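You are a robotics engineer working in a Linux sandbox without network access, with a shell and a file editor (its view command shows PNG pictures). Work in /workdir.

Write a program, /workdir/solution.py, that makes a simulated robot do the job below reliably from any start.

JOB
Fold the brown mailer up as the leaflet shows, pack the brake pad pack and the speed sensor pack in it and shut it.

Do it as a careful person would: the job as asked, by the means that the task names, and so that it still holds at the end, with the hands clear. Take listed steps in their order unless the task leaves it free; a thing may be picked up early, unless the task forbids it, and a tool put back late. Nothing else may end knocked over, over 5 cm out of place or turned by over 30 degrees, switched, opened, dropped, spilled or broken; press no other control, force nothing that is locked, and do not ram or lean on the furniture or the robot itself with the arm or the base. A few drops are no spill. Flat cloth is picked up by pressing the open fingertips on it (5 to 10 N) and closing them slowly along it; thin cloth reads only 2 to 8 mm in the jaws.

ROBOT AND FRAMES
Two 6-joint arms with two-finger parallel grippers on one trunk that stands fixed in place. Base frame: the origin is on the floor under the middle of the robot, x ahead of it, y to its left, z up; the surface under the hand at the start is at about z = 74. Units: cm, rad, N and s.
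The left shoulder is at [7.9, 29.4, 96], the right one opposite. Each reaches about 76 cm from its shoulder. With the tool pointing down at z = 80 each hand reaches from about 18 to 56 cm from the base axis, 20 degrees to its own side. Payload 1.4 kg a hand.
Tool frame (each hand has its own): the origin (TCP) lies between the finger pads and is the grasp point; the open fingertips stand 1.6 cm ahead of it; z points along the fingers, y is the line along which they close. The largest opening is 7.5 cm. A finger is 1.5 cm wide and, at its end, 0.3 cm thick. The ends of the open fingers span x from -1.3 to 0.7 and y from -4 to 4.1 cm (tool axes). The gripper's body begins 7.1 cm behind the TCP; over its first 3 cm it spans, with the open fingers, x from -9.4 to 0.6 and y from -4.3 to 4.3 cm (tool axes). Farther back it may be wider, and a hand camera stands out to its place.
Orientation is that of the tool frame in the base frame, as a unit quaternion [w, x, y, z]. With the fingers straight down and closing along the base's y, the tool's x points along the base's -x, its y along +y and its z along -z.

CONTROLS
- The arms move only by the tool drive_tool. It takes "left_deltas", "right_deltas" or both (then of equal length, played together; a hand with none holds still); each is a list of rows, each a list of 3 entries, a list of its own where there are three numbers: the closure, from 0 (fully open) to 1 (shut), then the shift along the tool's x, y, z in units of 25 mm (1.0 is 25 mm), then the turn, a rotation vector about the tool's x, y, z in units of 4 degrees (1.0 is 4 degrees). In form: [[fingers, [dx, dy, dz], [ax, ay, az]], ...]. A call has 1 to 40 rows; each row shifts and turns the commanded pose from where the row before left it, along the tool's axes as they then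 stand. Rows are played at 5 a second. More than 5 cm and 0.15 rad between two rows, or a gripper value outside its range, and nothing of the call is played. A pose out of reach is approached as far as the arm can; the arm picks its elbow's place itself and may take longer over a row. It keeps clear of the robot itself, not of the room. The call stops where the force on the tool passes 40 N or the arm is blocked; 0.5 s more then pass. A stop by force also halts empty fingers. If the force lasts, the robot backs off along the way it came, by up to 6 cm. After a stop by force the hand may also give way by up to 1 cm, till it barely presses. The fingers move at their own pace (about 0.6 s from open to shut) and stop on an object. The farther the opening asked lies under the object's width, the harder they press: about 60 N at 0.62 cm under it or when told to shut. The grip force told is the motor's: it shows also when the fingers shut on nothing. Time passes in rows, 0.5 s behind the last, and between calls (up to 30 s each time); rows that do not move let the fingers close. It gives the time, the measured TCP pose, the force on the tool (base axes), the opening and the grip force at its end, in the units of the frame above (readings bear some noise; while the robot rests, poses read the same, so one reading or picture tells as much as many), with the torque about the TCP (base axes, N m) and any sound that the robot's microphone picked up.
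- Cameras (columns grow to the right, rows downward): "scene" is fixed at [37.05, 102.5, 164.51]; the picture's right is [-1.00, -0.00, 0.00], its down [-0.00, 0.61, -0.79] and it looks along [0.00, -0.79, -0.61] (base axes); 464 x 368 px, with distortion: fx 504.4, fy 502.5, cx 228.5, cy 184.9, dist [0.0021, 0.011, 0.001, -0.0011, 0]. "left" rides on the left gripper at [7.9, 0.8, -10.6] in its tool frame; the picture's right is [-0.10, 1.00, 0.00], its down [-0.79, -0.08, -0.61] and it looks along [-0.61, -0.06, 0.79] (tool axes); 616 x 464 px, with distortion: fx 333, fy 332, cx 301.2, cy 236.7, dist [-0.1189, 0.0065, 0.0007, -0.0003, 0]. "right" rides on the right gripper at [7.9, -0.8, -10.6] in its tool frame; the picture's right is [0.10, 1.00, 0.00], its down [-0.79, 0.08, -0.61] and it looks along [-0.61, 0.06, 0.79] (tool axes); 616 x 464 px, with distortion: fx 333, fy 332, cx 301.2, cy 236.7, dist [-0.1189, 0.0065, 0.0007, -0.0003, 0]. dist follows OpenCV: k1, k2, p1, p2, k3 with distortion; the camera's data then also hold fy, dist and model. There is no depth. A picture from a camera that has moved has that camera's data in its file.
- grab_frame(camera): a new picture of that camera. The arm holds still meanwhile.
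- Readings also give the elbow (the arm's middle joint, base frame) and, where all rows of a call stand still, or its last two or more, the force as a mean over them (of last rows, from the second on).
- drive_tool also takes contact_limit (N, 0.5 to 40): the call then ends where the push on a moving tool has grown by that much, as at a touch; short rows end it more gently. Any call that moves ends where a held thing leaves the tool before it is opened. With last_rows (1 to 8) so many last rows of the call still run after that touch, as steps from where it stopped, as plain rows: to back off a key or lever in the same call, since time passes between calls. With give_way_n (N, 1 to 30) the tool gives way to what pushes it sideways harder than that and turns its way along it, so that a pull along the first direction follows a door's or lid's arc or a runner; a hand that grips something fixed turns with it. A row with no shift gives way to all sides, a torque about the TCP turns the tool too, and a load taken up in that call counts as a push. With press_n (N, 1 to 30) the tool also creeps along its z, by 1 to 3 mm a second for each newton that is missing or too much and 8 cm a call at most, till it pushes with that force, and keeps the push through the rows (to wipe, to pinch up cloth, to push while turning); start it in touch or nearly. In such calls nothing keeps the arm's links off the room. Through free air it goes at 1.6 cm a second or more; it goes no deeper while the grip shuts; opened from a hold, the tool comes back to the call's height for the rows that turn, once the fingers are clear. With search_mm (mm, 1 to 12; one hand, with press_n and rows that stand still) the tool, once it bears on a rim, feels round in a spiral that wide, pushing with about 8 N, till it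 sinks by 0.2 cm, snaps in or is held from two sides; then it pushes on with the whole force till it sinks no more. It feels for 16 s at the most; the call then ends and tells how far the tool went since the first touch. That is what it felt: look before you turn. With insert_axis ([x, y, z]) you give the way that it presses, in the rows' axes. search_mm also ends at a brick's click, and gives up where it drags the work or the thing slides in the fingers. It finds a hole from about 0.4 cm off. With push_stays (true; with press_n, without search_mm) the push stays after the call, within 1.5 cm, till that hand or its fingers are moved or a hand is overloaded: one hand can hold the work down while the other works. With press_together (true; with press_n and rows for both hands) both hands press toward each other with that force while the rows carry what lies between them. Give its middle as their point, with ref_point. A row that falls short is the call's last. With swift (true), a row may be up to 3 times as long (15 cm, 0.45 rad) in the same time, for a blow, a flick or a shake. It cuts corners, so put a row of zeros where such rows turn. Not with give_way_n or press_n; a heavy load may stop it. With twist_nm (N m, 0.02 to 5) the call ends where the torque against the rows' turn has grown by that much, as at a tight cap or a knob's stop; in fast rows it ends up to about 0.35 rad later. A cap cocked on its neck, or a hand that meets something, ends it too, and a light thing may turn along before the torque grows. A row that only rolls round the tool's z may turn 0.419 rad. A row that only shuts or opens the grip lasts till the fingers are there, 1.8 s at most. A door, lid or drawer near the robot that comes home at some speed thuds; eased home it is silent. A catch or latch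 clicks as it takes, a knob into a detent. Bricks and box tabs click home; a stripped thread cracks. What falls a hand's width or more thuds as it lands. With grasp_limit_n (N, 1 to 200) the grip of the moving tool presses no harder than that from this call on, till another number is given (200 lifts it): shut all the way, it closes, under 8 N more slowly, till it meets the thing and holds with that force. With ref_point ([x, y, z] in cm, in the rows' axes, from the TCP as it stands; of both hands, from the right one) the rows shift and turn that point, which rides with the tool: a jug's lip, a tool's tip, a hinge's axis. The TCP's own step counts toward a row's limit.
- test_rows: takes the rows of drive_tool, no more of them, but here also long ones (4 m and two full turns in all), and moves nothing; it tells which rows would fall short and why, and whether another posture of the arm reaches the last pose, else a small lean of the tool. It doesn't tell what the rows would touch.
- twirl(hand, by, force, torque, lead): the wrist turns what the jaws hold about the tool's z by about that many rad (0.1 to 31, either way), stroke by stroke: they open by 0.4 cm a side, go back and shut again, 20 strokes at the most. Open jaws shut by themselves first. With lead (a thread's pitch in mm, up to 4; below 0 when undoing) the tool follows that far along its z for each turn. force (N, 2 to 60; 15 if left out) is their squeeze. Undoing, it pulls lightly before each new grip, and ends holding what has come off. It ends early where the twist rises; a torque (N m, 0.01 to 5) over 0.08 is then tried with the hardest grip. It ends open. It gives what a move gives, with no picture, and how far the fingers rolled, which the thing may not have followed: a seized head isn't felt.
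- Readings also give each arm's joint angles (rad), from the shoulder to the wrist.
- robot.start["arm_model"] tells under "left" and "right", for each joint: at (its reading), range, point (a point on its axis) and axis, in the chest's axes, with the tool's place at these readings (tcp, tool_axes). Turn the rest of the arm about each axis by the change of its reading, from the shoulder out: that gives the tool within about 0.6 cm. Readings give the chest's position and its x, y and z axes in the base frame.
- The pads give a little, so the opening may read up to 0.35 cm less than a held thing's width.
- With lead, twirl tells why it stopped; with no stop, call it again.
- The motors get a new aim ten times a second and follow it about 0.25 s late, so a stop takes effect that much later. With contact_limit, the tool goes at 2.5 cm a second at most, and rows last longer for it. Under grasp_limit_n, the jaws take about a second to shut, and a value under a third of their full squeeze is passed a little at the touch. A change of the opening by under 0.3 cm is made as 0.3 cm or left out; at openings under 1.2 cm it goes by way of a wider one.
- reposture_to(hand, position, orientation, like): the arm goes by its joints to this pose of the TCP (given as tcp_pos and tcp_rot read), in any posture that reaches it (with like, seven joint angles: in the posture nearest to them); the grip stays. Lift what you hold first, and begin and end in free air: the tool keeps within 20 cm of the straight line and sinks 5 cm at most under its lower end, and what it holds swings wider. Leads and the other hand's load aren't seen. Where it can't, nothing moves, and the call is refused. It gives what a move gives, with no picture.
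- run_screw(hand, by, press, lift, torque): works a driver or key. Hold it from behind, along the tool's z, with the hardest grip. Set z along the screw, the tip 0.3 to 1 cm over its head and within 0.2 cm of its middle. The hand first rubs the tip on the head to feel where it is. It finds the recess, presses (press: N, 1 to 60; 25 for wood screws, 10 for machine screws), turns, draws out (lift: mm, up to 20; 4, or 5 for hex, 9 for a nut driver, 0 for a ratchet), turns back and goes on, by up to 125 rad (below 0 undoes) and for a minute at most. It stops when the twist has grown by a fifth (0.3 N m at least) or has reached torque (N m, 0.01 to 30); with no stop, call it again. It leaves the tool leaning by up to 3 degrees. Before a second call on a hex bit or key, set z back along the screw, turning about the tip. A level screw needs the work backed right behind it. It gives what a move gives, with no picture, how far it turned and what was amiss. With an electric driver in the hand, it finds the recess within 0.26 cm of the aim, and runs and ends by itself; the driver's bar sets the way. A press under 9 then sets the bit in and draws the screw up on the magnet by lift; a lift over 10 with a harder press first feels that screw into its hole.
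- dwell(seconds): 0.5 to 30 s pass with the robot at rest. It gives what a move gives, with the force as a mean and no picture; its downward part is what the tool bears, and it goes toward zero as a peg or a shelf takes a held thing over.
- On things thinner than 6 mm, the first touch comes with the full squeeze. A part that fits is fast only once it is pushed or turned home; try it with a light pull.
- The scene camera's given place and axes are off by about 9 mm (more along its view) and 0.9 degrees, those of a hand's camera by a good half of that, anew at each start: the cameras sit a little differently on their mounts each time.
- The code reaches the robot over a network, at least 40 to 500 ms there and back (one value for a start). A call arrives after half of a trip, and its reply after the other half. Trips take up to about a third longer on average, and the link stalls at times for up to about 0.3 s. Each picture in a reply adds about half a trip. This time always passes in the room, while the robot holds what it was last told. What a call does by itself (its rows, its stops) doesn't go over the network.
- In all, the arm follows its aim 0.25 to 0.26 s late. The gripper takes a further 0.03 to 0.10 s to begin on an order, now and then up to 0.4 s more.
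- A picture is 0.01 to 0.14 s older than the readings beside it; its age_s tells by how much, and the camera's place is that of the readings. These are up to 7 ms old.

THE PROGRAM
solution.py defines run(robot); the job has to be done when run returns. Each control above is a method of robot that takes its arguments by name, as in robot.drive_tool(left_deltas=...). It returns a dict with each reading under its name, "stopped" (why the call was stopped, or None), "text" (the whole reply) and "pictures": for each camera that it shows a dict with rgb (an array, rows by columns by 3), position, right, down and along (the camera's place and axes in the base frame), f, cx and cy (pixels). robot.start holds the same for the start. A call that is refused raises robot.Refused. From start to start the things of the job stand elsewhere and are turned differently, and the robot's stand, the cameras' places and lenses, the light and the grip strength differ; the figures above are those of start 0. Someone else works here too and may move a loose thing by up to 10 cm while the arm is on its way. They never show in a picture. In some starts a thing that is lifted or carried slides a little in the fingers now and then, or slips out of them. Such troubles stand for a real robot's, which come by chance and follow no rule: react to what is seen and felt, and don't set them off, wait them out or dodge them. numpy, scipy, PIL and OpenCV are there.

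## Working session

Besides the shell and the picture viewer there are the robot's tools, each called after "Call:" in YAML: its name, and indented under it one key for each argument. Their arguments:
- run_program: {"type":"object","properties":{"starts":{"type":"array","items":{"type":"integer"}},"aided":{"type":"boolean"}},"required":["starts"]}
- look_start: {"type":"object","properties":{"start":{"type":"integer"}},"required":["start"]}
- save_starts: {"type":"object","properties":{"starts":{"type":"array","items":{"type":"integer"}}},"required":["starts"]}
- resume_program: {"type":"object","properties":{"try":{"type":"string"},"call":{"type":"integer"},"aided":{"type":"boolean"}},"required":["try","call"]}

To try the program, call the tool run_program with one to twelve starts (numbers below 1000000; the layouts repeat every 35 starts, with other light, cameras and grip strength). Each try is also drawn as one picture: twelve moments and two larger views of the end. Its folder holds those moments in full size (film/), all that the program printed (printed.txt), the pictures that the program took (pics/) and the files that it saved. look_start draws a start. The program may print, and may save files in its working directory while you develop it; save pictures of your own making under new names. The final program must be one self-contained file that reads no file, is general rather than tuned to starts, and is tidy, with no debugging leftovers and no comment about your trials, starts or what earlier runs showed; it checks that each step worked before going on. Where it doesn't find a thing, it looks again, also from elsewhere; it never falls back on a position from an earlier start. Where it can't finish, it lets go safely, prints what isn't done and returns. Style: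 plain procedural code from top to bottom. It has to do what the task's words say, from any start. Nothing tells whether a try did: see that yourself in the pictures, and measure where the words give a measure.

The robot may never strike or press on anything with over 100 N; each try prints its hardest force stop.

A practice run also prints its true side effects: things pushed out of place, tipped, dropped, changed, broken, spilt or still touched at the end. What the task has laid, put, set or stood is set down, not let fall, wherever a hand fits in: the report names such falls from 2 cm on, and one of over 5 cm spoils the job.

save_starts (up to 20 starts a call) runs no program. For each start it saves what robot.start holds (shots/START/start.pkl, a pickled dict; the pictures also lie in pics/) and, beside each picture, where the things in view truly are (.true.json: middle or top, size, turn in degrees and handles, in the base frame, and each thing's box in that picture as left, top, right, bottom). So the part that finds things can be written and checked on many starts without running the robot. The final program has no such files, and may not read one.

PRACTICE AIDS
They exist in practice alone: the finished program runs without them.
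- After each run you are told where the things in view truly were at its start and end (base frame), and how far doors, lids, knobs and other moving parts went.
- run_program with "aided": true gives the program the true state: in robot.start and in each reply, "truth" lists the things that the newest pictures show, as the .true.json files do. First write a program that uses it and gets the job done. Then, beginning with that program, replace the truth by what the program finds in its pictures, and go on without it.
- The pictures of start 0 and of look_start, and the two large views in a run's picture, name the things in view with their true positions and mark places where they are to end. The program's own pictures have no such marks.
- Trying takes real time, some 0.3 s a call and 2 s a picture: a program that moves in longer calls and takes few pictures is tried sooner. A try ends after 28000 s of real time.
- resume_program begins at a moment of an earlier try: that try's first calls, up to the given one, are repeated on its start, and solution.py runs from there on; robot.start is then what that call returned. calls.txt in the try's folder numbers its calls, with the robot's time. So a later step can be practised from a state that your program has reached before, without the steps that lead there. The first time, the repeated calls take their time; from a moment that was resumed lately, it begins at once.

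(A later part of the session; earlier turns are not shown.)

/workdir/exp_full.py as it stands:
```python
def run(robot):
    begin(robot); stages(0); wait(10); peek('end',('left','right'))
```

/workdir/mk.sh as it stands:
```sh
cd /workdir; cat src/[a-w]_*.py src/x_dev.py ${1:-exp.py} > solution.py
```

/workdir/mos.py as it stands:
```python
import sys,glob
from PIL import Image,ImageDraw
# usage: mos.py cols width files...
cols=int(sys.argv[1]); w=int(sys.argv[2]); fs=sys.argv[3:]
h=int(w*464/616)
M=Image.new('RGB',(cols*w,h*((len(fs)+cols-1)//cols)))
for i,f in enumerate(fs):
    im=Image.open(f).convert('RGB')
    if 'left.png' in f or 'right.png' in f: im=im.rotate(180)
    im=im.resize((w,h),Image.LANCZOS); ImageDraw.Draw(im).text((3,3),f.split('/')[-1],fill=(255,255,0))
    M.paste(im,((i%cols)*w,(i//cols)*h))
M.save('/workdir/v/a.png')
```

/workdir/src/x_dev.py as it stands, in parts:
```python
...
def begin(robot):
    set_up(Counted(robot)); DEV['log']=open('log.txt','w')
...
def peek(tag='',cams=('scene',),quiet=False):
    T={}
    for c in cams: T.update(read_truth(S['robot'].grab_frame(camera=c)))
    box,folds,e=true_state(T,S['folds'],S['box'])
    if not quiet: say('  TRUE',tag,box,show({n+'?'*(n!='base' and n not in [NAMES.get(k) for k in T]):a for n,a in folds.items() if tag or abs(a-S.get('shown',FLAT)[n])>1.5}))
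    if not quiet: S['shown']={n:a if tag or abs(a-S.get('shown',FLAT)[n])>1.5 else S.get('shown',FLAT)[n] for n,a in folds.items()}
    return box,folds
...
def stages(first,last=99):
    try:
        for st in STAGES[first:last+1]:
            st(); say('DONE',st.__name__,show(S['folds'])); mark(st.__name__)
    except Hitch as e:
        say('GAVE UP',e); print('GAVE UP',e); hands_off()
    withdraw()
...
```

```bash
cd /workdir && cat src/x_dev.py off.py t2.py; sh mk.sh exp_full.py
```

```text
import pickle, time, copy
np.set_printoptions(precision=1, suppress=True, linewidth=200)
NAMES={'front wall':'front','back wall':'back','lid':'lid','tuck flap':'tuck'}
for w,m in (('right','+'),('left','-')):
    NAMES.update({w+' front ear':'front ear'+m,w+' back ear':'back ear'+m,w+' lid wing':'wing'+m,w+' outer wall':'outer'+m,w+' wall top':'top'+m,w+' inner wall':'inner'+m})
DEV={'log':None,'adopt':False,'scene':False,'n':0}
def say(*a):
    line=' '.join(str(x) for x in ('t%.0f'%S['reply']['t'],)+a)
    if DEV['log']: DEV['log'].write(line+'\n'); DEV['log'].flush()
    else: print(line)
def dev_reply(reply):
    if DEV['log']:
        with open('trace.pkl','ab') as f: pickle.dump(dict(n=S['robot'].n,t=reply['t'],stopped=reply['stopped'],box=S['box'].copy(),**{h:dict(q=S[h]['q'].copy(),aim=S[h]['aim'].copy(),tip=to_mailer(pose_of(h)[0]),want=S[h]['force'].copy(),F=np.array(reply[h+'_wrist_force']),M=np.array(reply[h+'_ft_torque']),op=S[h]['opening'],asked=S[h]['asked'],sq=S[h]['squeeze']) for h in HANDS}),f)
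    if reply['stopped'] or 'out of reach' in reply['text']:
        say('STOP',(reply['stopped'] or '').split(';')[0][11:90],[l[-110:] for l in reply['text'].split('\n') if 'reach' in l] or '')
        if 'left the tool' not in (reply['stopped'] or ''):
            h='left' if 'left hand' in (reply['stopped'] or '') else 'right'
            say('  at',h,pose_of(h)[0],to_mailer(pose_of(h)[0]),'q',S[h]['q'],'F',np.array(reply[h+'_wrist_force']),'want',S[h]['force'][:3],(reply['stopped'] or '')[85:300])
    if reply.get('heard'): say('HEARD',reply['heard'])
def ang(R): return 'tilt%.0f az%.0f'%(np.degrees(np.arccos(np.clip(-R[2,2],-1,1))),np.degrees(np.arctan2(R[1,2],R[0,2])))
def dev_plan(p):
    o=p.get('other')
    if 'reply' in S: say('plan',p['hand'],'%.2f'%p['score'],p['shift'],ang(p['axes']),'| %s %s'%(o['shift'],ang(o['axes'])) if o and 'axes' in o else '')
def dev_travel(hand,n,m):
    if m<0: say('travel',hand,n,'%.2f'%m)
def dev_miss(h,goal,miss):
    e=np.linalg.norm(pose_of(h)[0]-goal['tip']); DEV.setdefault('miss',[]).append(e)
    if e>1.3 or S.get('misses'): say('miss',h[0],'%.2f'%e,(miss*1e3).round(),np.degrees(S[h]['q']).round())
def dev_note(*a): say(*a)
def dev_step(what): mark(what)
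def read_truth(r):
    return {t['name'].replace('brown mailer ','').replace('brown mailer','base'):t for t in r.get('truth') or []}
def rep(h,tag=''):
    o,B=box_frame(S['box']); a=S[h]
    say(tag,h[0],'tip',to_mailer(pose_of(h)[0]),'F',B.T@S['reply'][h+'_wrist_force'],'op',a['opening'],a['squeeze'])
_settle=settle
def settle(h,goal,*a,**k):
    if S.get('verbose',0)>1 and S.get('only',h)==h: say('   before settle',to_mailer(pose_of(h)[0])-to_mailer(goal['tip']))
    _settle(h,goal,*a,**k)
def dev_stop(h,goal):
    if S.get('verbose') and S.get('only',h)==h:
        rep(h,'%s'%to_mailer(goal['tip']))
        if (S['verbose']>2 or S.get('cam')) and (goal.get('touch') or goal.get('grip')): peek(cams=S.get('cam',(h,)))
class Counted:
    def __init__(s,robot,n=0): s.r=robot; s.last=robot.start; s.n=n; s.start=robot.start; s.Refused=robot.Refused
    def __getattr__(s,name):
        def call(**k):
            s.n+=1
            s.last=getattr(s.r,name)(**k)
            return s.last
        return call
def snapshot(): return copy.deepcopy({k:v for k,v in S.items() if k not in('robot','reply')})
def mark(tag):
    say('MARK',tag,'call',S['robot'].n)
    pickle.dump(snapshot(),open('state_%d.pkl'%S['robot'].n,'wb'))
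def run_dir(run):
    import glob
    return glob.glob('/workdir/runs/%s'%(run if isinstance(run,str) else '%03d_*'%run))[0]
def resume(robot,run,call):
    S.clear(); S.update(pickle.load(open(run_dir(run)+'/state_%d.pkl'%call,'rb')))
    S['robot']=Counted(robot,call); S['reply']=dict(robot.start); S.setdefault('fixed',{}); [S[h].setdefault('outmost',2.) for h in HANDS]; S['attempt']=0; S['verbose']=0; S.pop('only',0); S.pop('cam',0); DEV['log']=open('log.txt','w')
    old={h:S[h]['q'].copy() for h in HANDS}; wait(0.5)
    if max(np.abs(old[h]-S[h]['q']).max() for h in HANDS)>.015: say('REPLAY DIFFERS',[(S[h]['q']-old[h])*1e3 for h in HANDS])
def begin(robot):
    set_up(Counted(robot)); DEV['log']=open('log.txt','w')
CENTRES={'base':(0,0),'lid':(0,16.94),'tuck':(0,24.97),'back':(0,8.55),'front':(0,-8.5)}
for s_,m in ((1,'+'),(-1,'-')): CENTRES.update({n+m:(s_*x,y) for n,(x,y) in {'wing':(10.31,17.04),'front ear':(11.47,-8.42),'back ear':(11.47,8.45),'outer':(12.22,0),'top':(15.46,0),'inner':(18.57,0)}.items()})
def true_state(T,folds,box):
    folds=dict(folds); known={NAMES[n]:t['now'] for n,t in T.items() if n in NAMES}; folds.update(known)
    pts={NAMES.get(n,n):np.array(t['centre']) for n,t in T.items() if n in NAMES or n=='base'}
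    free=[n for n in folds if n not in known]; x0=np.array([folds[n] for n in free])
    if 'base' in T: box=np.r_[T['base']['centre'][:2],box[2]+wrap(T['base']['yaw']-box[2])]
    def res(x):
        o,B=box_frame(x[:3]); pl=folded(dict(folds,**dict(zip(free,x[3:]))))
        return np.concatenate([o+B@(pl[n][0]@np.r_[CENTRES[n],MID]+pl[n][1])-p for n,p in pts.items()]+[(x[3:]-x0)*.002,(x[:3]-box)*.002])
    r=least_squares(res,np.r_[box,x0]); folds.update(zip(free,r.x[3:]))
    if abs(folds['base'])<.8: folds['base']=0.
    return r.x[:3],folds,np.abs(r.fun).max()
def short(n): return n.replace('front ear','fe').replace('back ear','be')
def show(folds): return ' '.join('%s=%.0f'%(short(n),a) for n,a in folds.items() if abs(a)>1.5)
def peek(tag='',cams=('scene',),quiet=False):
    T={}
    for c in cams: T.update(read_truth(S['robot'].grab_frame(camera=c)))
    box,folds,e=true_state(T,S['folds'],S['box'])
    if not quiet: say('  TRUE',tag,box,show({n+'?'*(n!='base' and n not in [NAMES.get(k) for k in T]):a for n,a in folds.items() if tag or abs(a-S.get('shown',FLAT)[n])>1.5}))
    if not quiet: S['shown']={n:a if tag or abs(a-S.get('shown',FLAT)[n])>1.5 else S.get('shown',FLAT)[n] for n,a in folds.items()}
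    return box,folds
_view_of=view_of
def view_of(hand,picture):
    raw=dict(hand=hand,picture=dict(picture,rgb=cv2.imencode('.png',np.asarray(picture['rgb']))[1]),arms={h:{k:S[h][k] for k in('q','lag','opening')} for h in HANDS},truth=getattr(S['robot'],'last',{}).get('truth'),t=S['reply']['t'],call=S['robot'].n)
    v=_view_of(hand,picture); v['raw']=raw; return v
def cook(raw):
    for h in HANDS: S[h].update(raw['arms'][h])
    v=_view_of(raw['hand'],dict(raw['picture'],rgb=cv2.imdecode(raw['picture']['rgb'],1))); v['raw']=raw; return v
def compare(T,worked=()):
    if not T: return ''
    box,folds,e=true_state(T,S['folds'],S['box']); known=[NAMES[n] for n in T if n in NAMES]+['base']; wk=[n for k in worked or () for n in np.atleast_1d(k)]
    d=S['box']-box; d[2]=wrap(d[2])
    return 'err%s %s'%(d,' '.join('%s=%.0f/%.0f'%(short(n),S['folds'][n],folds[n]) for n in known if abs(S['folds'][n]-folds[n])>3 or n in wk and len(wk)<5))
_track=track
def track(views,worked=None,stir=1.0):
    before=snapshot(); t0=time.process_time(); ok=_track(views,worked,stir); T={}
    for v in views: T.update(read_truth(v['raw']))
    if DEV['scene']: T.update(read_truth(S['robot'].grab_frame(camera='scene')))
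    if DEV['log']:
        for k in ('inside','apart'): before.pop(k)
        pickle.dump(dict(S=before,raws=[v['raw'] for v in views],worked=worked,stir=stir,T=T),open('obs_%04d.pkl'%S['robot'].n,'wb'))
    say(' obs%d'%S['robot'].n,''.join(v['hand'][0] for v in views),'%.2f'%S['share'],'' if ok else 'LOST',S['box'],compare(T,worked) or ' '.join('%s=%.0f'%(short(n),S['folds'][n]) for k in worked or () for n in np.atleast_1d(k)),'cpu%.0f'%(time.process_time()-t0) if time.process_time()-t0>2 else '')
    return ok
_note_pack=note_pack
def note_pack(name,views):
    ok=_note_pack(name,views); T={}
    for v in views: T.update(read_truth(v['raw']))
    p=S['packs'].get(name)
    say(' pack',name[:5],(p['at'],round(p['yaw']),p['size'][2],round(p['miss'],2)) if ok else 'LOST',(T[name]['centre'],T[name]['yaw']) if name in T else '')
    return ok
def stages(first,last=99):
    try:
        for st in STAGES[first:last+1]:
            st(); say('DONE',st.__name__,show(S['folds'])); mark(st.__name__)
    except Hitch as e:
        say('GAVE UP',e); print('GAVE UP',e); hands_off()
    withdraw()
_print=print
def print(*a):
    _print(*a)
    if DEV['log']: say('!',*a)
import glob
exec(compile(''.join(open(f).read() for f in sorted(glob.glob('/workdir/src/[a-w]_*.py'))+['/workdir/src/x_dev.py']),'all','exec'))
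def play(aims,**o):
    for h,s in aims.items():
        a=S[h]; a['aim'],a['asked']=s[-1]; a['opening']=a['asked']; a['q']=S[h].get('last',a['aim']); a['lag']=np.zeros(6)
    S['reply']['t']+=.2*max(len(s) for s in aims.values())+.7
    return True
_af=against_friction
def against_friction(hand,route):
    S[hand]['last']=route[-1][0]; return _af(hand,route)
def settle(*a,**k): pass
def wait(s): pass
def mark(*a): pass
def look(hand): return {'hand':hand}
def developed(v): return v
def track(*a,**k): return True
def sight_pack(*a,**k): return {'miss':9}
def note_pack(name,views):
    S['packs'][name]=dict(S['true'][name]); return True
_cp=carry_pack
def carry_pack(name,plan,half,goal,height):
    for h in HANDS: S[h]['squeeze']=50
    _cp(name,plan,half,goal,height)
    S['true'][name].update(at=to_room([goal[0],goal[1],goal[3]]),yaw=goal[2]+S['box'][2]); say('carried',name[:5],S['true'][name]['at'])
_pp=draw_nearer
def draw_nearer(name):
    p=S['true'][name]; _pp(name); h='left' if p['at'][1]>0 else 'right'; t=np.array([36,22*SIDE[h],TABLE])-p['at']; p['at']=p['at']+t*min(1,11/np.linalg.norm(t)); say('pulled',name[:5],p['at'])
_go=go
def go(plan,way):
    _go(plan,way)
    if way and way[-1]['opening']<1.1 and way[-1]['opening']>.8: S['clicks']=1
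def layout(n):
    import json
    class R: start=pickle.load(open('/workdir/shots/%d/start.pkl'%n,'rb'))
    set_up(R); S['reply']=dict(S['reply']); S['robot']=Fake(); T={}
    for f in glob.glob('/workdir/shots/%d/pics/*.true.json'%n):
        d=json.load(open(f))
        for t in (d if isinstance(d,list) else d.get('things',[])): T[t['name']]=t
    S['true']={k:dict(at=np.r_[T[k]['centre'][:2],TABLE],yaw=T[k]['yaw'],size=PACKS[k]) for k in PACKS}
    S['packs']=copy.deepcopy(S['true']); S['box']=np.r_[T['brown mailer']['centre'][:2],T['brown mailer']['yaw']]
    m=glob.glob('/workdir/maps/%d.pkl'%n)
    if m: S['inside'],S['apart']=pickle.load(open(m[0],'rb'))
    else: S['inside']=GRID[...,0]-22
def survey(): pass
def state(run,call):
    S.clear(); S.update(pickle.load(open(run_dir(run)+'/state_%d.pkl'%call,'rb'))); S['reply']={'t':0}; S.setdefault('fixed',{}); [S[h].setdefault('outmost',2.) for h in HANDS]; S['attempt']=0; S['verbose']=0; S.pop('only',0); S.pop('cam',0); S['robot']=Fake(); S['true']=copy.deepcopy(S['packs'])
_choose=choose
def choose(way,options,*a,**k):
    try: return _choose(way,options,*a,**k)
    except Hitch:
        if S.get('why',1):
            for h in HANDS: print(' why',h,'each',[len(rate(h,[s],options,999)) for s in way],'cum',[len(rate(h,way[:i+1],options,999)) for i in range(len(way))],'other',len(rate(OTHER[h],a[0],a[1],999)) if a and a[0] else '')
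        raise
class Fake:
    n=0; start={'t':0}
    def grab_frame(s,**k): return {}
def resume(robot,run,call): state(run,call); S['robot']=Fake()
def peek(*a,**k): return S['box'],S['folds']
def rep(*a,**k): pass
class Planned(Exception): pass
def score_of(f,n=1):
    """scores of the first n plans that f makes"""
    global dev_plan
    import copy
    got=[]; old=dev_plan; keep=copy.deepcopy({k:v for k,v in S.items() if k!='robot'}); S['why']=0
    def dev_plan(p):
        got.append(p)
        if len(got)>=n: raise Planned
    try: f()
    except (Planned,Hitch): pass
    dev_plan=old; S.pop('hold',None); S.update(keep)
    return got
def explain(hand,way,options,top=2):
    """per stop: joint room, body gap, card clearance (and which) for the best options"""
    res=[]
    for o in options:
        row=[]
        for s in in_room(dict(axes=o[0],shift=o[2] if len(o)>2 else np.zeros(3)),way):
            q,room=inverse(hand,s['tip']-TIP*s['R'][:,2],s['R'])
            row.append((q,(room-.03)/.15,(gap_to_body(hand,q)-.8-np.linalg.norm(s['force'])/8)/2.5,s))
        if min(min(r[1],r[2]) for r in row)<-1.5: continue
        cl=[clearance(*arm_balls(hand,r[0],r[3]['opening']),r[3]) for r in row]
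        res.append((min(min(r[1],r[2],c) for r,c in zip(row,cl)),o,row,cl))
    for sc,o,row,cl in sorted(res,key=lambda r:-r[0])[:top]:
        out=[]
        for k,(r,c) in enumerate(zip(row,cl)):
            if min(r[1],r[2],c)<max(sc+.3,.5):
                if c<min(r[1],r[2]):
                    C,rad=arm_balls(hand,r[0],r[3]['opening']); at=r[3]; worst=(9,)
                    for n in list(PANELS):
                        if n in at.get('grip',()) or n in at.get('touch',()) or n in at.get('clasp',()): continue
                        g=dict(gaps_to_card(to_mailer(C,at.get('box')),dict(S['folds'],**at.get('folds',{}))))[n]-rad
                        if n in SWAYING: g=g-at.get('sway',.1)*np.maximum(C[:,2]-77,0)
                        g=g/np.where(np.arange(len(rad))<FINGERS,.5,1.3); i=g.argmin()
                        worst=min(worst,(g[i],n,'fing' if i<FINGERS else 'body' if i<FINGERS+14 else 'cam' if i<FINGERS+17 else 'arm'))
                    out.append('%d:%.1f %s'%(k,c,'/'.join(worst[1:]) if worst[0]<c+.05 else 'touched/table'))
                else: out.append('%d:%s%.1f'%(k,'joint' if r[1]<r[2] else 'chest',min(r[1],r[2]))+(' q%s'%r[0][3:].round(1) if r[1]<r[2] else ''))
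        print(' %s %.2f %s |'%(hand,sc,ang(o[0])),'; '.join(out))
def why(f,top=2):
    global choose
    old=choose
    def choose(way,options,ow=None,oo=None,hands=HANDS):
        for h in hands: explain(h,way,options,top)
        if ow:
            print(' other:')
            for h in hands: explain(OTHER[h],ow,oo,1)
        raise Planned
    try: f()
    except Planned: pass
    choose=old
print=_print
exec(open('/workdir/off.py').read())
import sys
from multiprocessing import Pool
def one(n):
    global dev_plan, say
    out=[]
    def say(*a): pass
    def dev_plan(p): out.append('%.1f'%p['score'])
    layout(n); S['why']=0
    try:
        for st in STAGES[:-1]: st(); out.append('|')
        swing_lid()
    except Hitch as h: out.append(str(h))
    return '%d %s home %s'%(n,' '.join(out),S['home'])
if __name__=='__main__':
    with Pool(6) as p:
        for r in p.map(one,[int(a) for a in sys.argv[1:]]): print(r)
```

Call:
save_starts:
  starts: [20,21,22,23,24,25,26,27]

```text
shots/20: start.pkl, pics/000_scene.true.json, pics/000_right.true.json, pics/000_left.true.json
shots/21: start.pkl, pics/000_scene.true.json, pics/000_right.true.json, pics/000_left.true.json
shots/22: start.pkl, pics/000_scene.true.json, pics/000_right.true.json, pics/000_left.true.json
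shots/23: start.pkl, pics/000_scene.true.json, pics/000_right.true.json, pics/000_left.true.json
shots/24: start.pkl, pics/000_scene.true.json, pics/000_right.true.json, pics/000_left.true.json
shots/25: start.pkl, pics/000_scene.true.json, pics/000_right.true.json, pics/000_left.true.json
shots/26: start.pkl, pics/000_scene.true.json, pics/000_right.true.json, pics/000_left.true.json
shots/27: start.pkl, pics/000_scene.true.json, pics/000_right.true.json, pics/000_left.true.json
```

```bash
cd /workdir && cat > exp.py <<'E'
def run(robot):
    begin(robot); stages(0,0); peek('end',('scene',))
E
sh mk.sh; python3 mos.py 3 464 shots/22/pics/000_scene.png shots/26/pics/000_scene.png shots/27/pics/000_scene.png shots/20/pics/000_scene.png shots/21/pics/000_scene.png shots/25/pics/000_scene.png
```

```text
(no output)
```

Call:
run_program:
  starts: [20,22,26,27,13]
  aided: true

```text
start 20: the program ran to its end; ended at 553 s after 225 calls; force stops 0; side effects: none; picture: runs/134_start20/film.png
truly, at the start (base frame, cm): brown mailer middle [37.8, 3.8, 74.1], turned -87.0 degrees; brake pad pack middle [50.7, 41.8, 74.8], turned -24.0 degrees; brown mailer inside top [38.2, 3.8, 74.3], turned -87.0 degrees; speed sensor pack middle [52.2, -18.1, 74.8], turned -20.0 degrees; brown mailer left front ear middle [28.8, 14.8, 74.1], turned to -0.0 degrees (shut 90.0, open 0.0); brown mailer right front ear middle [30.1, -8.1, 74.1], turned to -0.0 degrees (shut 90.0, open 0.0); brown mailer left wall top middle [36.9, 19.3, 74.1], turned to 0.0 degrees (shut 90.0, open 0.0); brown mailer left outer wall middle [37.1, 16.0, 74.1], turned to -0.0 degrees (shut 90.0, open 0.0); brown mailer left inner wall middle [36.7, 22.4, 74.1], turned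 to 0.0 degrees (shut 90.0, open 0.0); brown mailer front wall middle [29.3, 3.3, 74.1], turned to -0.0 degrees (shut 90.0, open 0.0); brown mailer right outer wall middle [38.6, -8.4, 74.1], turned to -0.0 degrees (shut 90.0, open 0.0); brown mailer right wall top middle [38.8, -11.6, 74.1], turned to 0.0 degrees (shut 90.0, open 0.0); brown mailer right inner wall middle [39.0, -14.8, 74.1], turned to 0.0 degrees (shut 90.0, open 0.0); brown mailer left back ear middle [45.6, 15.8, 74.1], turned to 0.0 degrees (shut 90.0, open 0.0); brown mailer right back ear middle [46.9, -7.1, 74.1], turned to 0.0 degrees (shut 90.0, open 0.0); brown mailer back wall middle [46.4, 4.3, 74.1], turned to -0.0 degrees (shut 90.0, open 0.0)
truly, at the end (base frame, cm): brown mailer middle [40.9, -0.1, 74.2], turned 31.0 degrees; brake pad pack middle [50.7, 41.8, 74.8], turned -24.0 degrees; brown mailer inside top [40.7, 0.2, 74.3], turned 31.0 degrees; speed sensor pack middle [40.4, -42.2, 74.8], turned -19.0 degrees; brown mailer right lid wing middle [41.1, 19.8, 74.2], turned to 0.0 degrees (shut 90.0, open 0.0); brown mailer tuck flap middle [28.2, 21.3, 74.2], turned to 0.3 degrees (shut 90.0, open 0.0); brown mailer left front ear middle [35.3, -13.2, 74.2], turned to 0.1 degrees (shut 90.0, open 0.0); brown mailer lid middle [32.3, 14.4, 74.1], turned to 0.0 degrees (shut 90.0, open 0.0); brown mailer right back ear middle [46.5, 13.0, 74.2], turned to 0.2 degrees (shut 90.0, open 0.0); brown mailer back wall middle [36.5, 7.2, 74.2], turned to -0.0 degrees (shut 90.0, open 0.0); brown mailer front wall middle [45.3, -7.5, 74.2], turned to 0.0 degrees (shut 90.0, open 0.0); brown mailer left wall top middle [27.6, -8.0, 74.2], turned to 0.1 degrees (shut 90.0, open 0.0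); brown mailer left inner wall middle [24.9, -9.7, 74.2], turned to -0.0 degrees (shut 90.0, open 0.0); brown mailer left outer wall middle [30.4, -6.4, 74.2], turned to 0.0 degrees (shut 90.0, open 0.0); brown mailer left lid wing middle [23.3, 9.2, 74.2], turned to 0.1 degrees (shut 90.0, open 0.0); brown mailer right outer wall middle [51.4, 6.1, 74.2], turned to 0.0 degrees (shut 90.0, open 0.0)
truly, parts that move: brown mailer left front ear turns from 90 (shut) to 0 (open) degrees: -0 at the start, -0 to 0.1 on the way, 0.1 at the end; brown mailer right front ear turns from 90 (shut) to 0 (open) degrees: -0 at the start, -0.1 to 0.3 on the way, 0.2 at the end; brown mailer left wall top turns from 90 (shut) to 0 (open) degrees: 0 at the start, 0 to 0.1 on the way, 0.1 at the end; brown mailer left outer wall turns from 90 (shut) to 0 (open) degrees: -0 at the start, -0 to -0 on the way, 0 at the end; brown mailer left inner wall turns from 90 (shut) to 0 (open) degrees: 0 at the start, 0 to 0 on the way, -0 at the end; brown mailer front wall turns from 90 (shut) to 0 (open) degrees: -0 at the start, -0.1 to -0 on the way, 0 at the end; brown mailer right outer wall turns from 90 (shut) to 0 (open) degrees: -0 at the start, -0 to 0.1 on the way, 0 at the end; brown mailer right wall top turns from 90 (shut) to 0 (open) degrees: 0 at the start, 0 to 0 on the way, -0 at the end
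GAVE UP could not turn the blank

start 22: the program ran to its end; ended at 361 s after 165 calls; force stops 0; side effects: none; picture: runs/134_start22/film.png
truly, at the start (base frame, cm): brown mailer middle [39.9, -32.3, 74.1], turned -60.0 degrees; brake pad pack middle [75.1, -11.9, 74.8], turned -99.0 degrees; brown mailer inside top [40.2, -32.1, 74.3], turned -60.0 degrees; speed sensor pack middle [21.6, -43.8, 74.8], turned -8.0 degrees; brown mailer left inner wall middle [30.6, -16.2, 74.1], turned to -0.0 degrees (shut 90.0, open 0.0); brown mailer left front ear middle [26.9, -26.6, 74.1], turned to -0.0 degrees (shut 90.0, open 0.0); brown mailer left wall top middle [32.1, -18.9, 74.1], turned to -0.0 degrees (shut 90.0, open 0.0); brown mailer front wall middle [32.5, -36.6, 74.1], turned to 0.0 degrees (shut 90.0, open 0.0); brown mailer left outer wall middle [33.8, -21.7, 74.1], turned to -0.0 degrees (shut 90.0, open 0.0); brown mailer left back ear middle [41.4, -18.2, 74.1], turned to 0.0 degrees (shut 90.0, open 0.0); brown mailer left lid wing middle [49.5, -14.9, 74.1], turned to 0.0 degrees (shut 90.0, open 0.0); brown mailer back wall middle [47.3, -28.1, 74.1], turned to -0.0 degrees (shut 90.0, open 0.0); brown mailer right front ear middle [38.3, -46.5, 74.1], turned to -0.0 degrees (shut 90.0, open 0.0); brown mailer right outer wall middle [46.0, -43.0, 74.1], turned to -0.0 degrees (shut 90.0, open 0.0); brown mailer right wall top middle [47.6, -45.8, 74.1], turned to 0.0 degrees (shut 90.0, open 0.0); brown mailer right back ear middle [52.9, -38.1, 74.1], turned to 0.0 degrees (shut 90.0, open 0.0)
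truly, at the end (base frame, cm): brown mailer middle [50.2, -14.3, 74.2], turned 12.0 degrees; brake pad pack middle [27.9, -60.1, 74.8], turned -53.0 degrees; brown mailer inside top [50.1, -13.9, 74.3], turned 12.0 degrees; speed sensor pack middle [18.5, -46.3, 74.8], turned -29.0 degrees; brown mailer left front ear middle [40.6, -24.8, 74.2], turned to 0.1 degrees (shut 90.0, open 0.0); brown mailer left wall top middle [35.0, -17.4, 74.2], turned to -0.0 degrees (shut 90.0, open 0.0); brown mailer left outer wall middle [38.2, -16.7, 74.2], turned to 0.0 degrees (shut 90.0, open 0.0); brown mailer left inner wall middle [31.9, -18.1, 74.2], turned to -0.0 degrees (shut 90.0, open 0.0); brown mailer tuck flap middle [45.1, 10.2, 74.2], turned to 0.4 degrees (shut 90.0, open 0.0); brown mailer front wall middle [51.9, -22.6, 74.2], turned to 0.0 degrees (shut 90.0, open 0.0); brown mailer left lid wing middle [36.6, 0.3, 74.2], turned to 0.2 degrees (shut 90.0, open 0.0); brown mailer lid middle [46.7, 2.3, 74.1], turned to 0.0 degrees (shut 90.0, open 0.0); brown mailer left back ear middle [37.2, -8.3, 74.2], turned to 0.1 degrees (shut 90.0, open 0.0); brown mailer back wall middle [48.4, -5.9, 74.2], turned to -0.0 degrees (shut 90.0, open 0.0); brown mailer right lid wing middle [56.8, 4.5, 74.2], turned to 0.2 degrees (shut 90.0, open 0.0); brown mailer right front ear middle [63.1, -20.2, 74.2], turned to 0.1 degrees (shut 90.0, open 0.0)
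truly, parts that move: brown mailer left inner wall turns from 90 (shut) to 0 (open) degrees: -0 at the start, -0 to -0 on the way, -0 at the end; brown mailer left front ear turns from 90 (shut) to 0 (open) degrees: -0 at the start, -0 to 0.1 on the way, 0.1 at the end; brown mailer left wall top turns from 90 (shut) to 0 (open) degrees: -0 at the start, -0 to -0 on the way, -0 at the end; brown mailer front wall turns from 90 (shut) to 0 (open) degrees: 0 at the start, 0 to 0 on the way, 0 at the end; brown mailer left outer wall turns from 90 (shut) to 0 (open) degrees: -0 at the start, -0 to 0.1 on the way, 0 at the end; brown mailer left back ear turns from 90 (shut) to 0 (open) degrees: 0 at the start, 0 to 0.1 on the way, 0.1 at the end; brown mailer left lid wing turns from 90 (shut) to 0 (open) degrees: 0 at the start, -0.3 to 0.2 on the way, 0.2 at the end; brown mailer back wall turns from 90 (shut) to 0 (open) degrees: -0 at the start, -0 to 0.1 on the way, -0 at the end
turn the blank: the left arm was stopped on its way
turn the blank: the left arm was stopped on its way

start 26: the program crashed; ended at 65 s after 45 calls; force stops 1, the hardest at 40 N; side effects: palm is still touched; picture: runs/134_start26/film.png
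truly, at the start (base frame, cm): brown mailer middle [29.2, 34.9, 74.1], turned 25.0 degrees; brake pad pack middle [0.6, 47.2, 74.8], turned 32.0 degrees; brown mailer inside top [29.0, 35.3, 74.3], turned 25.0 degrees; speed sensor pack middle [57.5, 17.6, 74.8], turned 101.0 degrees; brown mailer back wall middle [25.5, 42.6, 74.1], turned to -0.0 degrees (shut 90.0, open 0.0); brown mailer right back ear middle [35.9, 47.4, 74.1], turned to 0.0 degrees (shut 90.0, open 0.0); brown mailer right outer wall middle [40.2, 40.2, 74.1], turned to -0.0 degrees (shut 90.0, open 0.0); brown mailer right wall top middle [43.2, 41.5, 74.1], turned to 0.0 degrees (shut 90.0, open 0.0); brown mailer right lid wing middle [31.2, 54.7, 74.1], turned to 0.0 degrees (shut 90.0, open 0.0); brown mailer lid middle [21.9, 50.2, 74.1], turned to -0.0 degrees (shut 90.0, open 0.0); brown mailer right inner wall middle [46.0, 42.9, 74.1], turned to 0.0 degrees (shut 90.0, open 0.0); brown mailer front wall middle [32.8, 27.2, 74.1], turned to 0.0 degrees (shut 90.0, open 0.0); brown mailer right front ear middle [43.2, 32.2, 74.1], turned to -0.0 degrees (shut 90.0, open 0.0); brown mailer left front ear middle [22.4, 22.4, 74.1], turned to -0.0 degrees (shut 90.0, open 0.0); brown mailer left back ear middle [15.2, 37.6, 74.1], turned to 0.0 degrees (shut 90.0, open 0.0); brown mailer left outer wall middle [18.1, 29.6, 74.1], turned to -0.0 degrees (shut 90.0, open 0.0)
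truly, at the end (base frame, cm): brown mailer middle [29.2, 34.9, 74.1], turned 25.0 degrees; brake pad pack middle [0.6, 47.2, 74.8], turned 32.0 degrees; brown mailer inside top [29.0, 35.3, 74.3], turned 25.0 degrees; speed sensor pack middle [57.5, 17.6, 74.8], turned 101.0 degrees; brown mailer front wall middle [32.8, 27.2, 74.1], turned to 0.0 degrees (shut 90.0, open 0.0); brown mailer right front ear middle [43.2, 32.2, 74.1], turned to -0.0 degrees (shut 90.0, open 0.0); brown mailer right outer wall middle [40.2, 40.2, 74.1], turned to -0.0 degrees (shut 90.0, open 0.0); brown mailer right wall top middle [43.2, 41.5, 74.1], turned to 0.0 degrees (shut 90.0, open 0.0); brown mailer right inner wall middle [46.0, 42.9, 74.1], turned to 0.0 degrees (shut 90.0, open 0.0); brown mailer left front ear middle [22.4, 22.4, 74.1], turned to -0.0 degrees (shut 90.0, open 0.0); brown mailer back wall middle [25.5, 42.6, 74.1], turned to -0.0 degrees (shut 90.0, open 0.0); brown mailer right back ear middle [35.9, 47.4, 74.1], turned to 0.0 degrees (shut 90.0, open 0.0); brown mailer left outer wall middle [18.1, 29.6, 74.1], turned to -0.0 degrees (shut 90.0, open 0.0); brown mailer left wall top middle [15.2, 28.2, 74.1], turned to 0.0 degrees (shut 90.0, open 0.0); brown mailer left back ear middle [15.2, 37.6, 74.1], turned to 0.0 degrees (shut 90.0, open 0.0); brown mailer left inner wall middle [12.3, 26.9, 74.1], turned to 0.0 degrees (shut 90.0, open 0.0)
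truly, parts that move: brown mailer back wall turns from 90 (shut) to 0 (open) degrees: -0 at the start, -0 to -0 on the way, -0 at the end; brown mailer right back ear turns from 90 (shut) to 0 (open) degrees: 0 at the start, 0 to 0 on the way, 0 at the end; brown mailer right outer wall turns from 90 (shut) to 0 (open) degrees: -0 at the start, -0 to -0 on the way, -0 at the end; brown mailer right wall top turns from 90 (shut) to 0 (open) degrees: 0 at the start, 0 to 0 on the way, 0 at the end; brown mailer right lid wing turns from 90 (shut) to 0 (open) degrees: 0 at the start, 0 to 0 on the way, 0 at the end; brown mailer lid turns from 90 (shut) to 0 (open) degrees: -0 at the start, -0 to -0 on the way, -0 at the end; brown mailer right inner wall turns from 90 (shut) to 0 (open) degrees: 0 at the start, 0 to 0 on the way, 0 at the end; brown mailer front wall turns from 90 (shut) to 0 (open) degrees: 0 at the start, 0 to 0 on the way, 0 at the end
GAVE UP the right arm was stopped on its way
Traceback (most recent call last):
  File "solution.py", line 2213, in run
    begin(robot); stages(0,0); peek('end',('scene',))
                  ~~~~~~^^^^^
  File "solution.py", line 2207, in stages
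    withdraw()
    ~~~~~~~~^^
  File "solution.py", line 1030, in withdraw
    travel(hand, rest)
    ~~~~~~^^^^^^^^^^^^
  File "solution.py", line 669, in travel
    raise Hitch("the %s arm was stopped on its way" % hand)
<run_path>.Hitch: the right arm was stopped on its way

start 27: the program ran to its end; ended at 64 s after 51 calls; force stops 0; side effects: none; picture: runs/134_start27/film.png
truly, at the start (base frame, cm): brown mailer middle [45.6, -26.8, 74.1], turned 140.0 degrees; brake pad pack middle [52.7, -5.6, 74.8], turned -168.0 degrees; brown mailer inside top [45.4, -27.2, 74.3], turned 140.0 degrees; speed sensor pack middle [14.5, -46.7, 74.8], turned -48.0 degrees; brown mailer tuck flap middle [29.5, -45.9, 74.1], turned to -0.0 degrees (shut 90.0, open 0.0); brown mailer lid middle [34.7, -39.8, 74.1], turned to -0.0 degrees (shut 90.0, open 0.0); brown mailer right lid wing middle [26.7, -33.1, 74.1], turned to 0.0 degrees (shut 90.0, open 0.0); brown mailer left lid wing middle [42.5, -46.5, 74.1], turned to 0.0 degrees (shut 90.0, open 0.0); leaflet middle [51.6, -60.0, 87.3], turned -149.0 degrees; brown mailer back wall middle [40.1, -33.4, 74.1], turned to -0.0 degrees (shut 90.0, open 0.0); brown mailer right back ear middle [31.4, -25.8, 74.1], turned to 0.0 degrees (shut 90.0, open 0.0)
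truly, at the end (base frame, cm): brown mailer middle [45.6, -26.8, 74.1], turned 140.0 degrees; brake pad pack middle [52.7, -5.6, 74.8], turned -168.0 degrees; brown mailer inside top [45.4, -27.2, 74.3], turned 140.0 degrees; speed sensor pack middle [14.5, -46.7, 74.8], turned -48.0 degrees; brown mailer right back ear middle [31.4, -25.8, 74.1], turned to 0.0 degrees (shut 90.0, open 0.0); brown mailer back wall middle [40.1, -33.4, 74.1], turned to -0.0 degrees (shut 90.0, open 0.0); brown mailer right outer wall middle [36.3, -18.9, 74.1], turned to -0.0 degrees (shut 90.0, open 0.0); brown mailer right wall top middle [33.8, -16.8, 74.1], turned to 0.0 degrees (shut 90.0, open 0.0); brown mailer right lid wing middle [26.7, -33.1, 74.1], turned to 0.0 degrees (shut 90.0, open 0.0); brown mailer lid middle [34.7, -39.8, 74.1], turned to -0.0 degrees (shut 90.0, open 0.0); brown mailer right inner wall middle [31.4, -14.8, 74.1], turned to 0.0 degrees (shut 90.0, open 0.0); brown mailer right front ear middle [42.3, -13.0, 74.1], turned to -0.0 degrees (shut 90.0, open 0.0); brown mailer front wall middle [51.2, -20.4, 74.1], turned to 0.0 degrees (shut 90.0, open 0.0); brown mailer left back ear middle [48.9, -40.7, 74.1], turned to 0.0 degrees (shut 90.0, open 0.0); brown mailer left outer wall middle [55.0, -34.8, 74.1], turned to -0.0 degrees (shut 90.0, open 0.0); brown mailer tuck flap middle [29.5, -45.9, 74.1], turned to -0.0 degrees (shut 90.0, open 0.0)
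truly, parts that move: brown mailer tuck flap turns from 90 (shut) to 0 (open) degrees: -0 at the start, -0 to -0 on the way, -0 at the end; brown mailer lid turns from 90 (shut) to 0 (open) degrees: -0 at the start, -0 to -0 on the way, -0 at the end; brown mailer right lid wing turns from 90 (shut) to 0 (open) degrees: 0 at the start, 0 to 0 on the way, 0 at the end; brown mailer left lid wing turns from 90 (shut) to 0 (open) degrees: 0 at the start, 0 to 0 on the way, 0 at the end; brown mailer back wall turns from 90 (shut) to 0 (open) degrees: -0 at the start, -0 to -0 on the way, -0 at the end; brown mailer right back ear turns from 90 (shut) to 0 (open) degrees: 0 at the start, 0 to 0 on the way, 0 at the end; brown mailer right inner wall turns from 90 (shut) to 0 (open) degrees: 0 at the start, 0 to 0 on the way, 0 at the end; brown mailer right wall top turns from 90 (shut) to 0 (open) degrees: 0 at the start, 0 to 0 on the way, 0 at the end
GAVE UP could not find the mailer and both packs

start 13: the program ran to its end; ended at 259 s after 132 calls; force stops 0; side effects: none; picture: runs/134_start13/film.png
truly, at the start (base frame, cm): brown mailer middle [27.2, 40.3, 74.1], turned -170.0 degrees; brake pad pack middle [1.4, 56.0, 74.8], turned -91.0 degrees; brown mailer inside top [27.3, 39.9, 74.3], turned -170.0 degrees; speed sensor pack middle [40.5, 9.7, 74.8], turned -143.0 degrees; brown mailer back wall middle [28.7, 31.8, 74.1], turned to -0.0 degrees (shut 90.0, open 0.0); brown mailer tuck flap middle [31.6, 15.7, 74.1], turned to -0.0 degrees (shut 90.0, open 0.0); brown mailer left back ear middle [40.0, 34.0, 74.1], turned to 0.0 degrees (shut 90.0, open 0.0); brown mailer left outer wall middle [39.3, 42.4, 74.1],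 turned to -0.0 degrees (shut 90.0, open 0.0); brown mailer left wall top middle [42.5, 43.0, 74.1], turned to 0.0 degrees (shut 90.0, open 0.0); brown mailer front wall middle [25.8, 48.7, 74.1], turned to 0.0 degrees (shut 90.0, open 0.0); brown mailer lid middle [30.2, 23.6, 74.1], turned to -0.0 degrees (shut 90.0, open 0.0); brown mailer left front ear middle [37.1, 50.5, 74.1], turned to -0.0 degrees (shut 90.0, open 0.0); brown mailer left lid wing middle [40.4, 25.3, 74.1], turned to 0.0 degrees (shut 90.0, open 0.0); brown mailer left inner wall middle [45.6, 43.5, 74.1], turned to 0.0 degrees (shut 90.0, open 0.0); brown mailer right back ear middle [17.4, 30.0, 74.1], turned to 0.0 degrees (shut 90.0, open 0.0); brown mailer right outer wall middle [15.2, 38.1, 74.1], turned to -0.0 degrees (shut 90.0, open 0.0)
truly, at the end (base frame, cm): brown mailer middle [46.4, 7.3, 74.2], turned 157.0 degrees; brake pad pack middle [1.4, 56.0, 74.8], turned -91.0 degrees; brown mailer inside top [46.2, 6.9, 74.3], turned 157.0 degrees; speed sensor pack middle [24.1, 60.5, 74.8], turned -122.0 degrees; brown mailer right front ear middle [39.0, 19.5, 74.2], turned to 0.0 degrees (shut 90.0, open 0.0); brown mailer right lid wing middle [30.3, -4.4, 74.2], turned to 0.3 degrees (shut 90.0, open 0.0); brown mailer right back ear middle [32.5, 4.0, 74.2], turned to 0.2 degrees (shut 90.0, open 0.0); brown mailer right wall top middle [32.1, 13.3, 74.2], turned to 0.0 degrees (shut 90.0, open 0.0); brown mailer right inner wall middle [29.2, 14.5, 74.2], turned to -0.0 degrees (shut 90.0, open 0.0); brown mailer right outer wall middle [35.1, 12.0, 74.2], turned to 0.0 degrees (shut 90.0, open 0.0); brown mailer front wall middle [49.7, 15.2, 74.2], turned to 0.0 degrees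 (shut 90.0, open 0.0); brown mailer lid middle [39.8, -8.3, 74.2], turned to 0.0 degrees (shut 90.0, open 0.0); brown mailer tuck flap middle [36.7, -15.7, 74.2], turned to 0.4 degrees (shut 90.0, open 0.0); brown mailer back wall middle [43.1, -0.6, 74.2], turned to -0.0 degrees (shut 90.0, open 0.0); brown mailer left front ear middle [60.2, 10.6, 74.2], turned to 0.2 degrees (shut 90.0, open 0.0); leaflet middle [47.8, 63.1, 87.3], turned -43.0 degrees
truly, parts that move: brown mailer back wall turns from 90 (shut) to 0 (open) degrees: -0 at the start, -0 to -0 on the way, -0 at the end; brown mailer tuck flap turns from 90 (shut) to 0 (open) degrees: -0 at the start, -0 to 0.4 on the way, 0.4 at the end; brown mailer left back ear turns from 90 (shut) to 0 (open) degrees: 0 at the start, 0 to 0.3 on the way, 0.3 at the end; brown mailer left outer wall turns from 90 (shut) to 0 (open) degrees: -0 at the start, -0 to -0 on the way, 0 at the end; brown mailer left wall top turns from 90 (shut) to 0 (open) degrees: 0 at the start, 0 to 0 on the way, 0 at the end; brown mailer front wall turns from 90 (shut) to 0 (open) degrees: 0 at the start, 0 to 0.1 on the way, 0 at the end; brown mailer lid turns from 90 (shut) to 0 (open) degrees: -0 at the start, -0 to -0 on the way, 0 at the end; brown mailer left front ear turns from 90 (shut) to 0 (open) degrees: -0 at the start, -0 to 0.2 on the way, 0.2 at the end
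```

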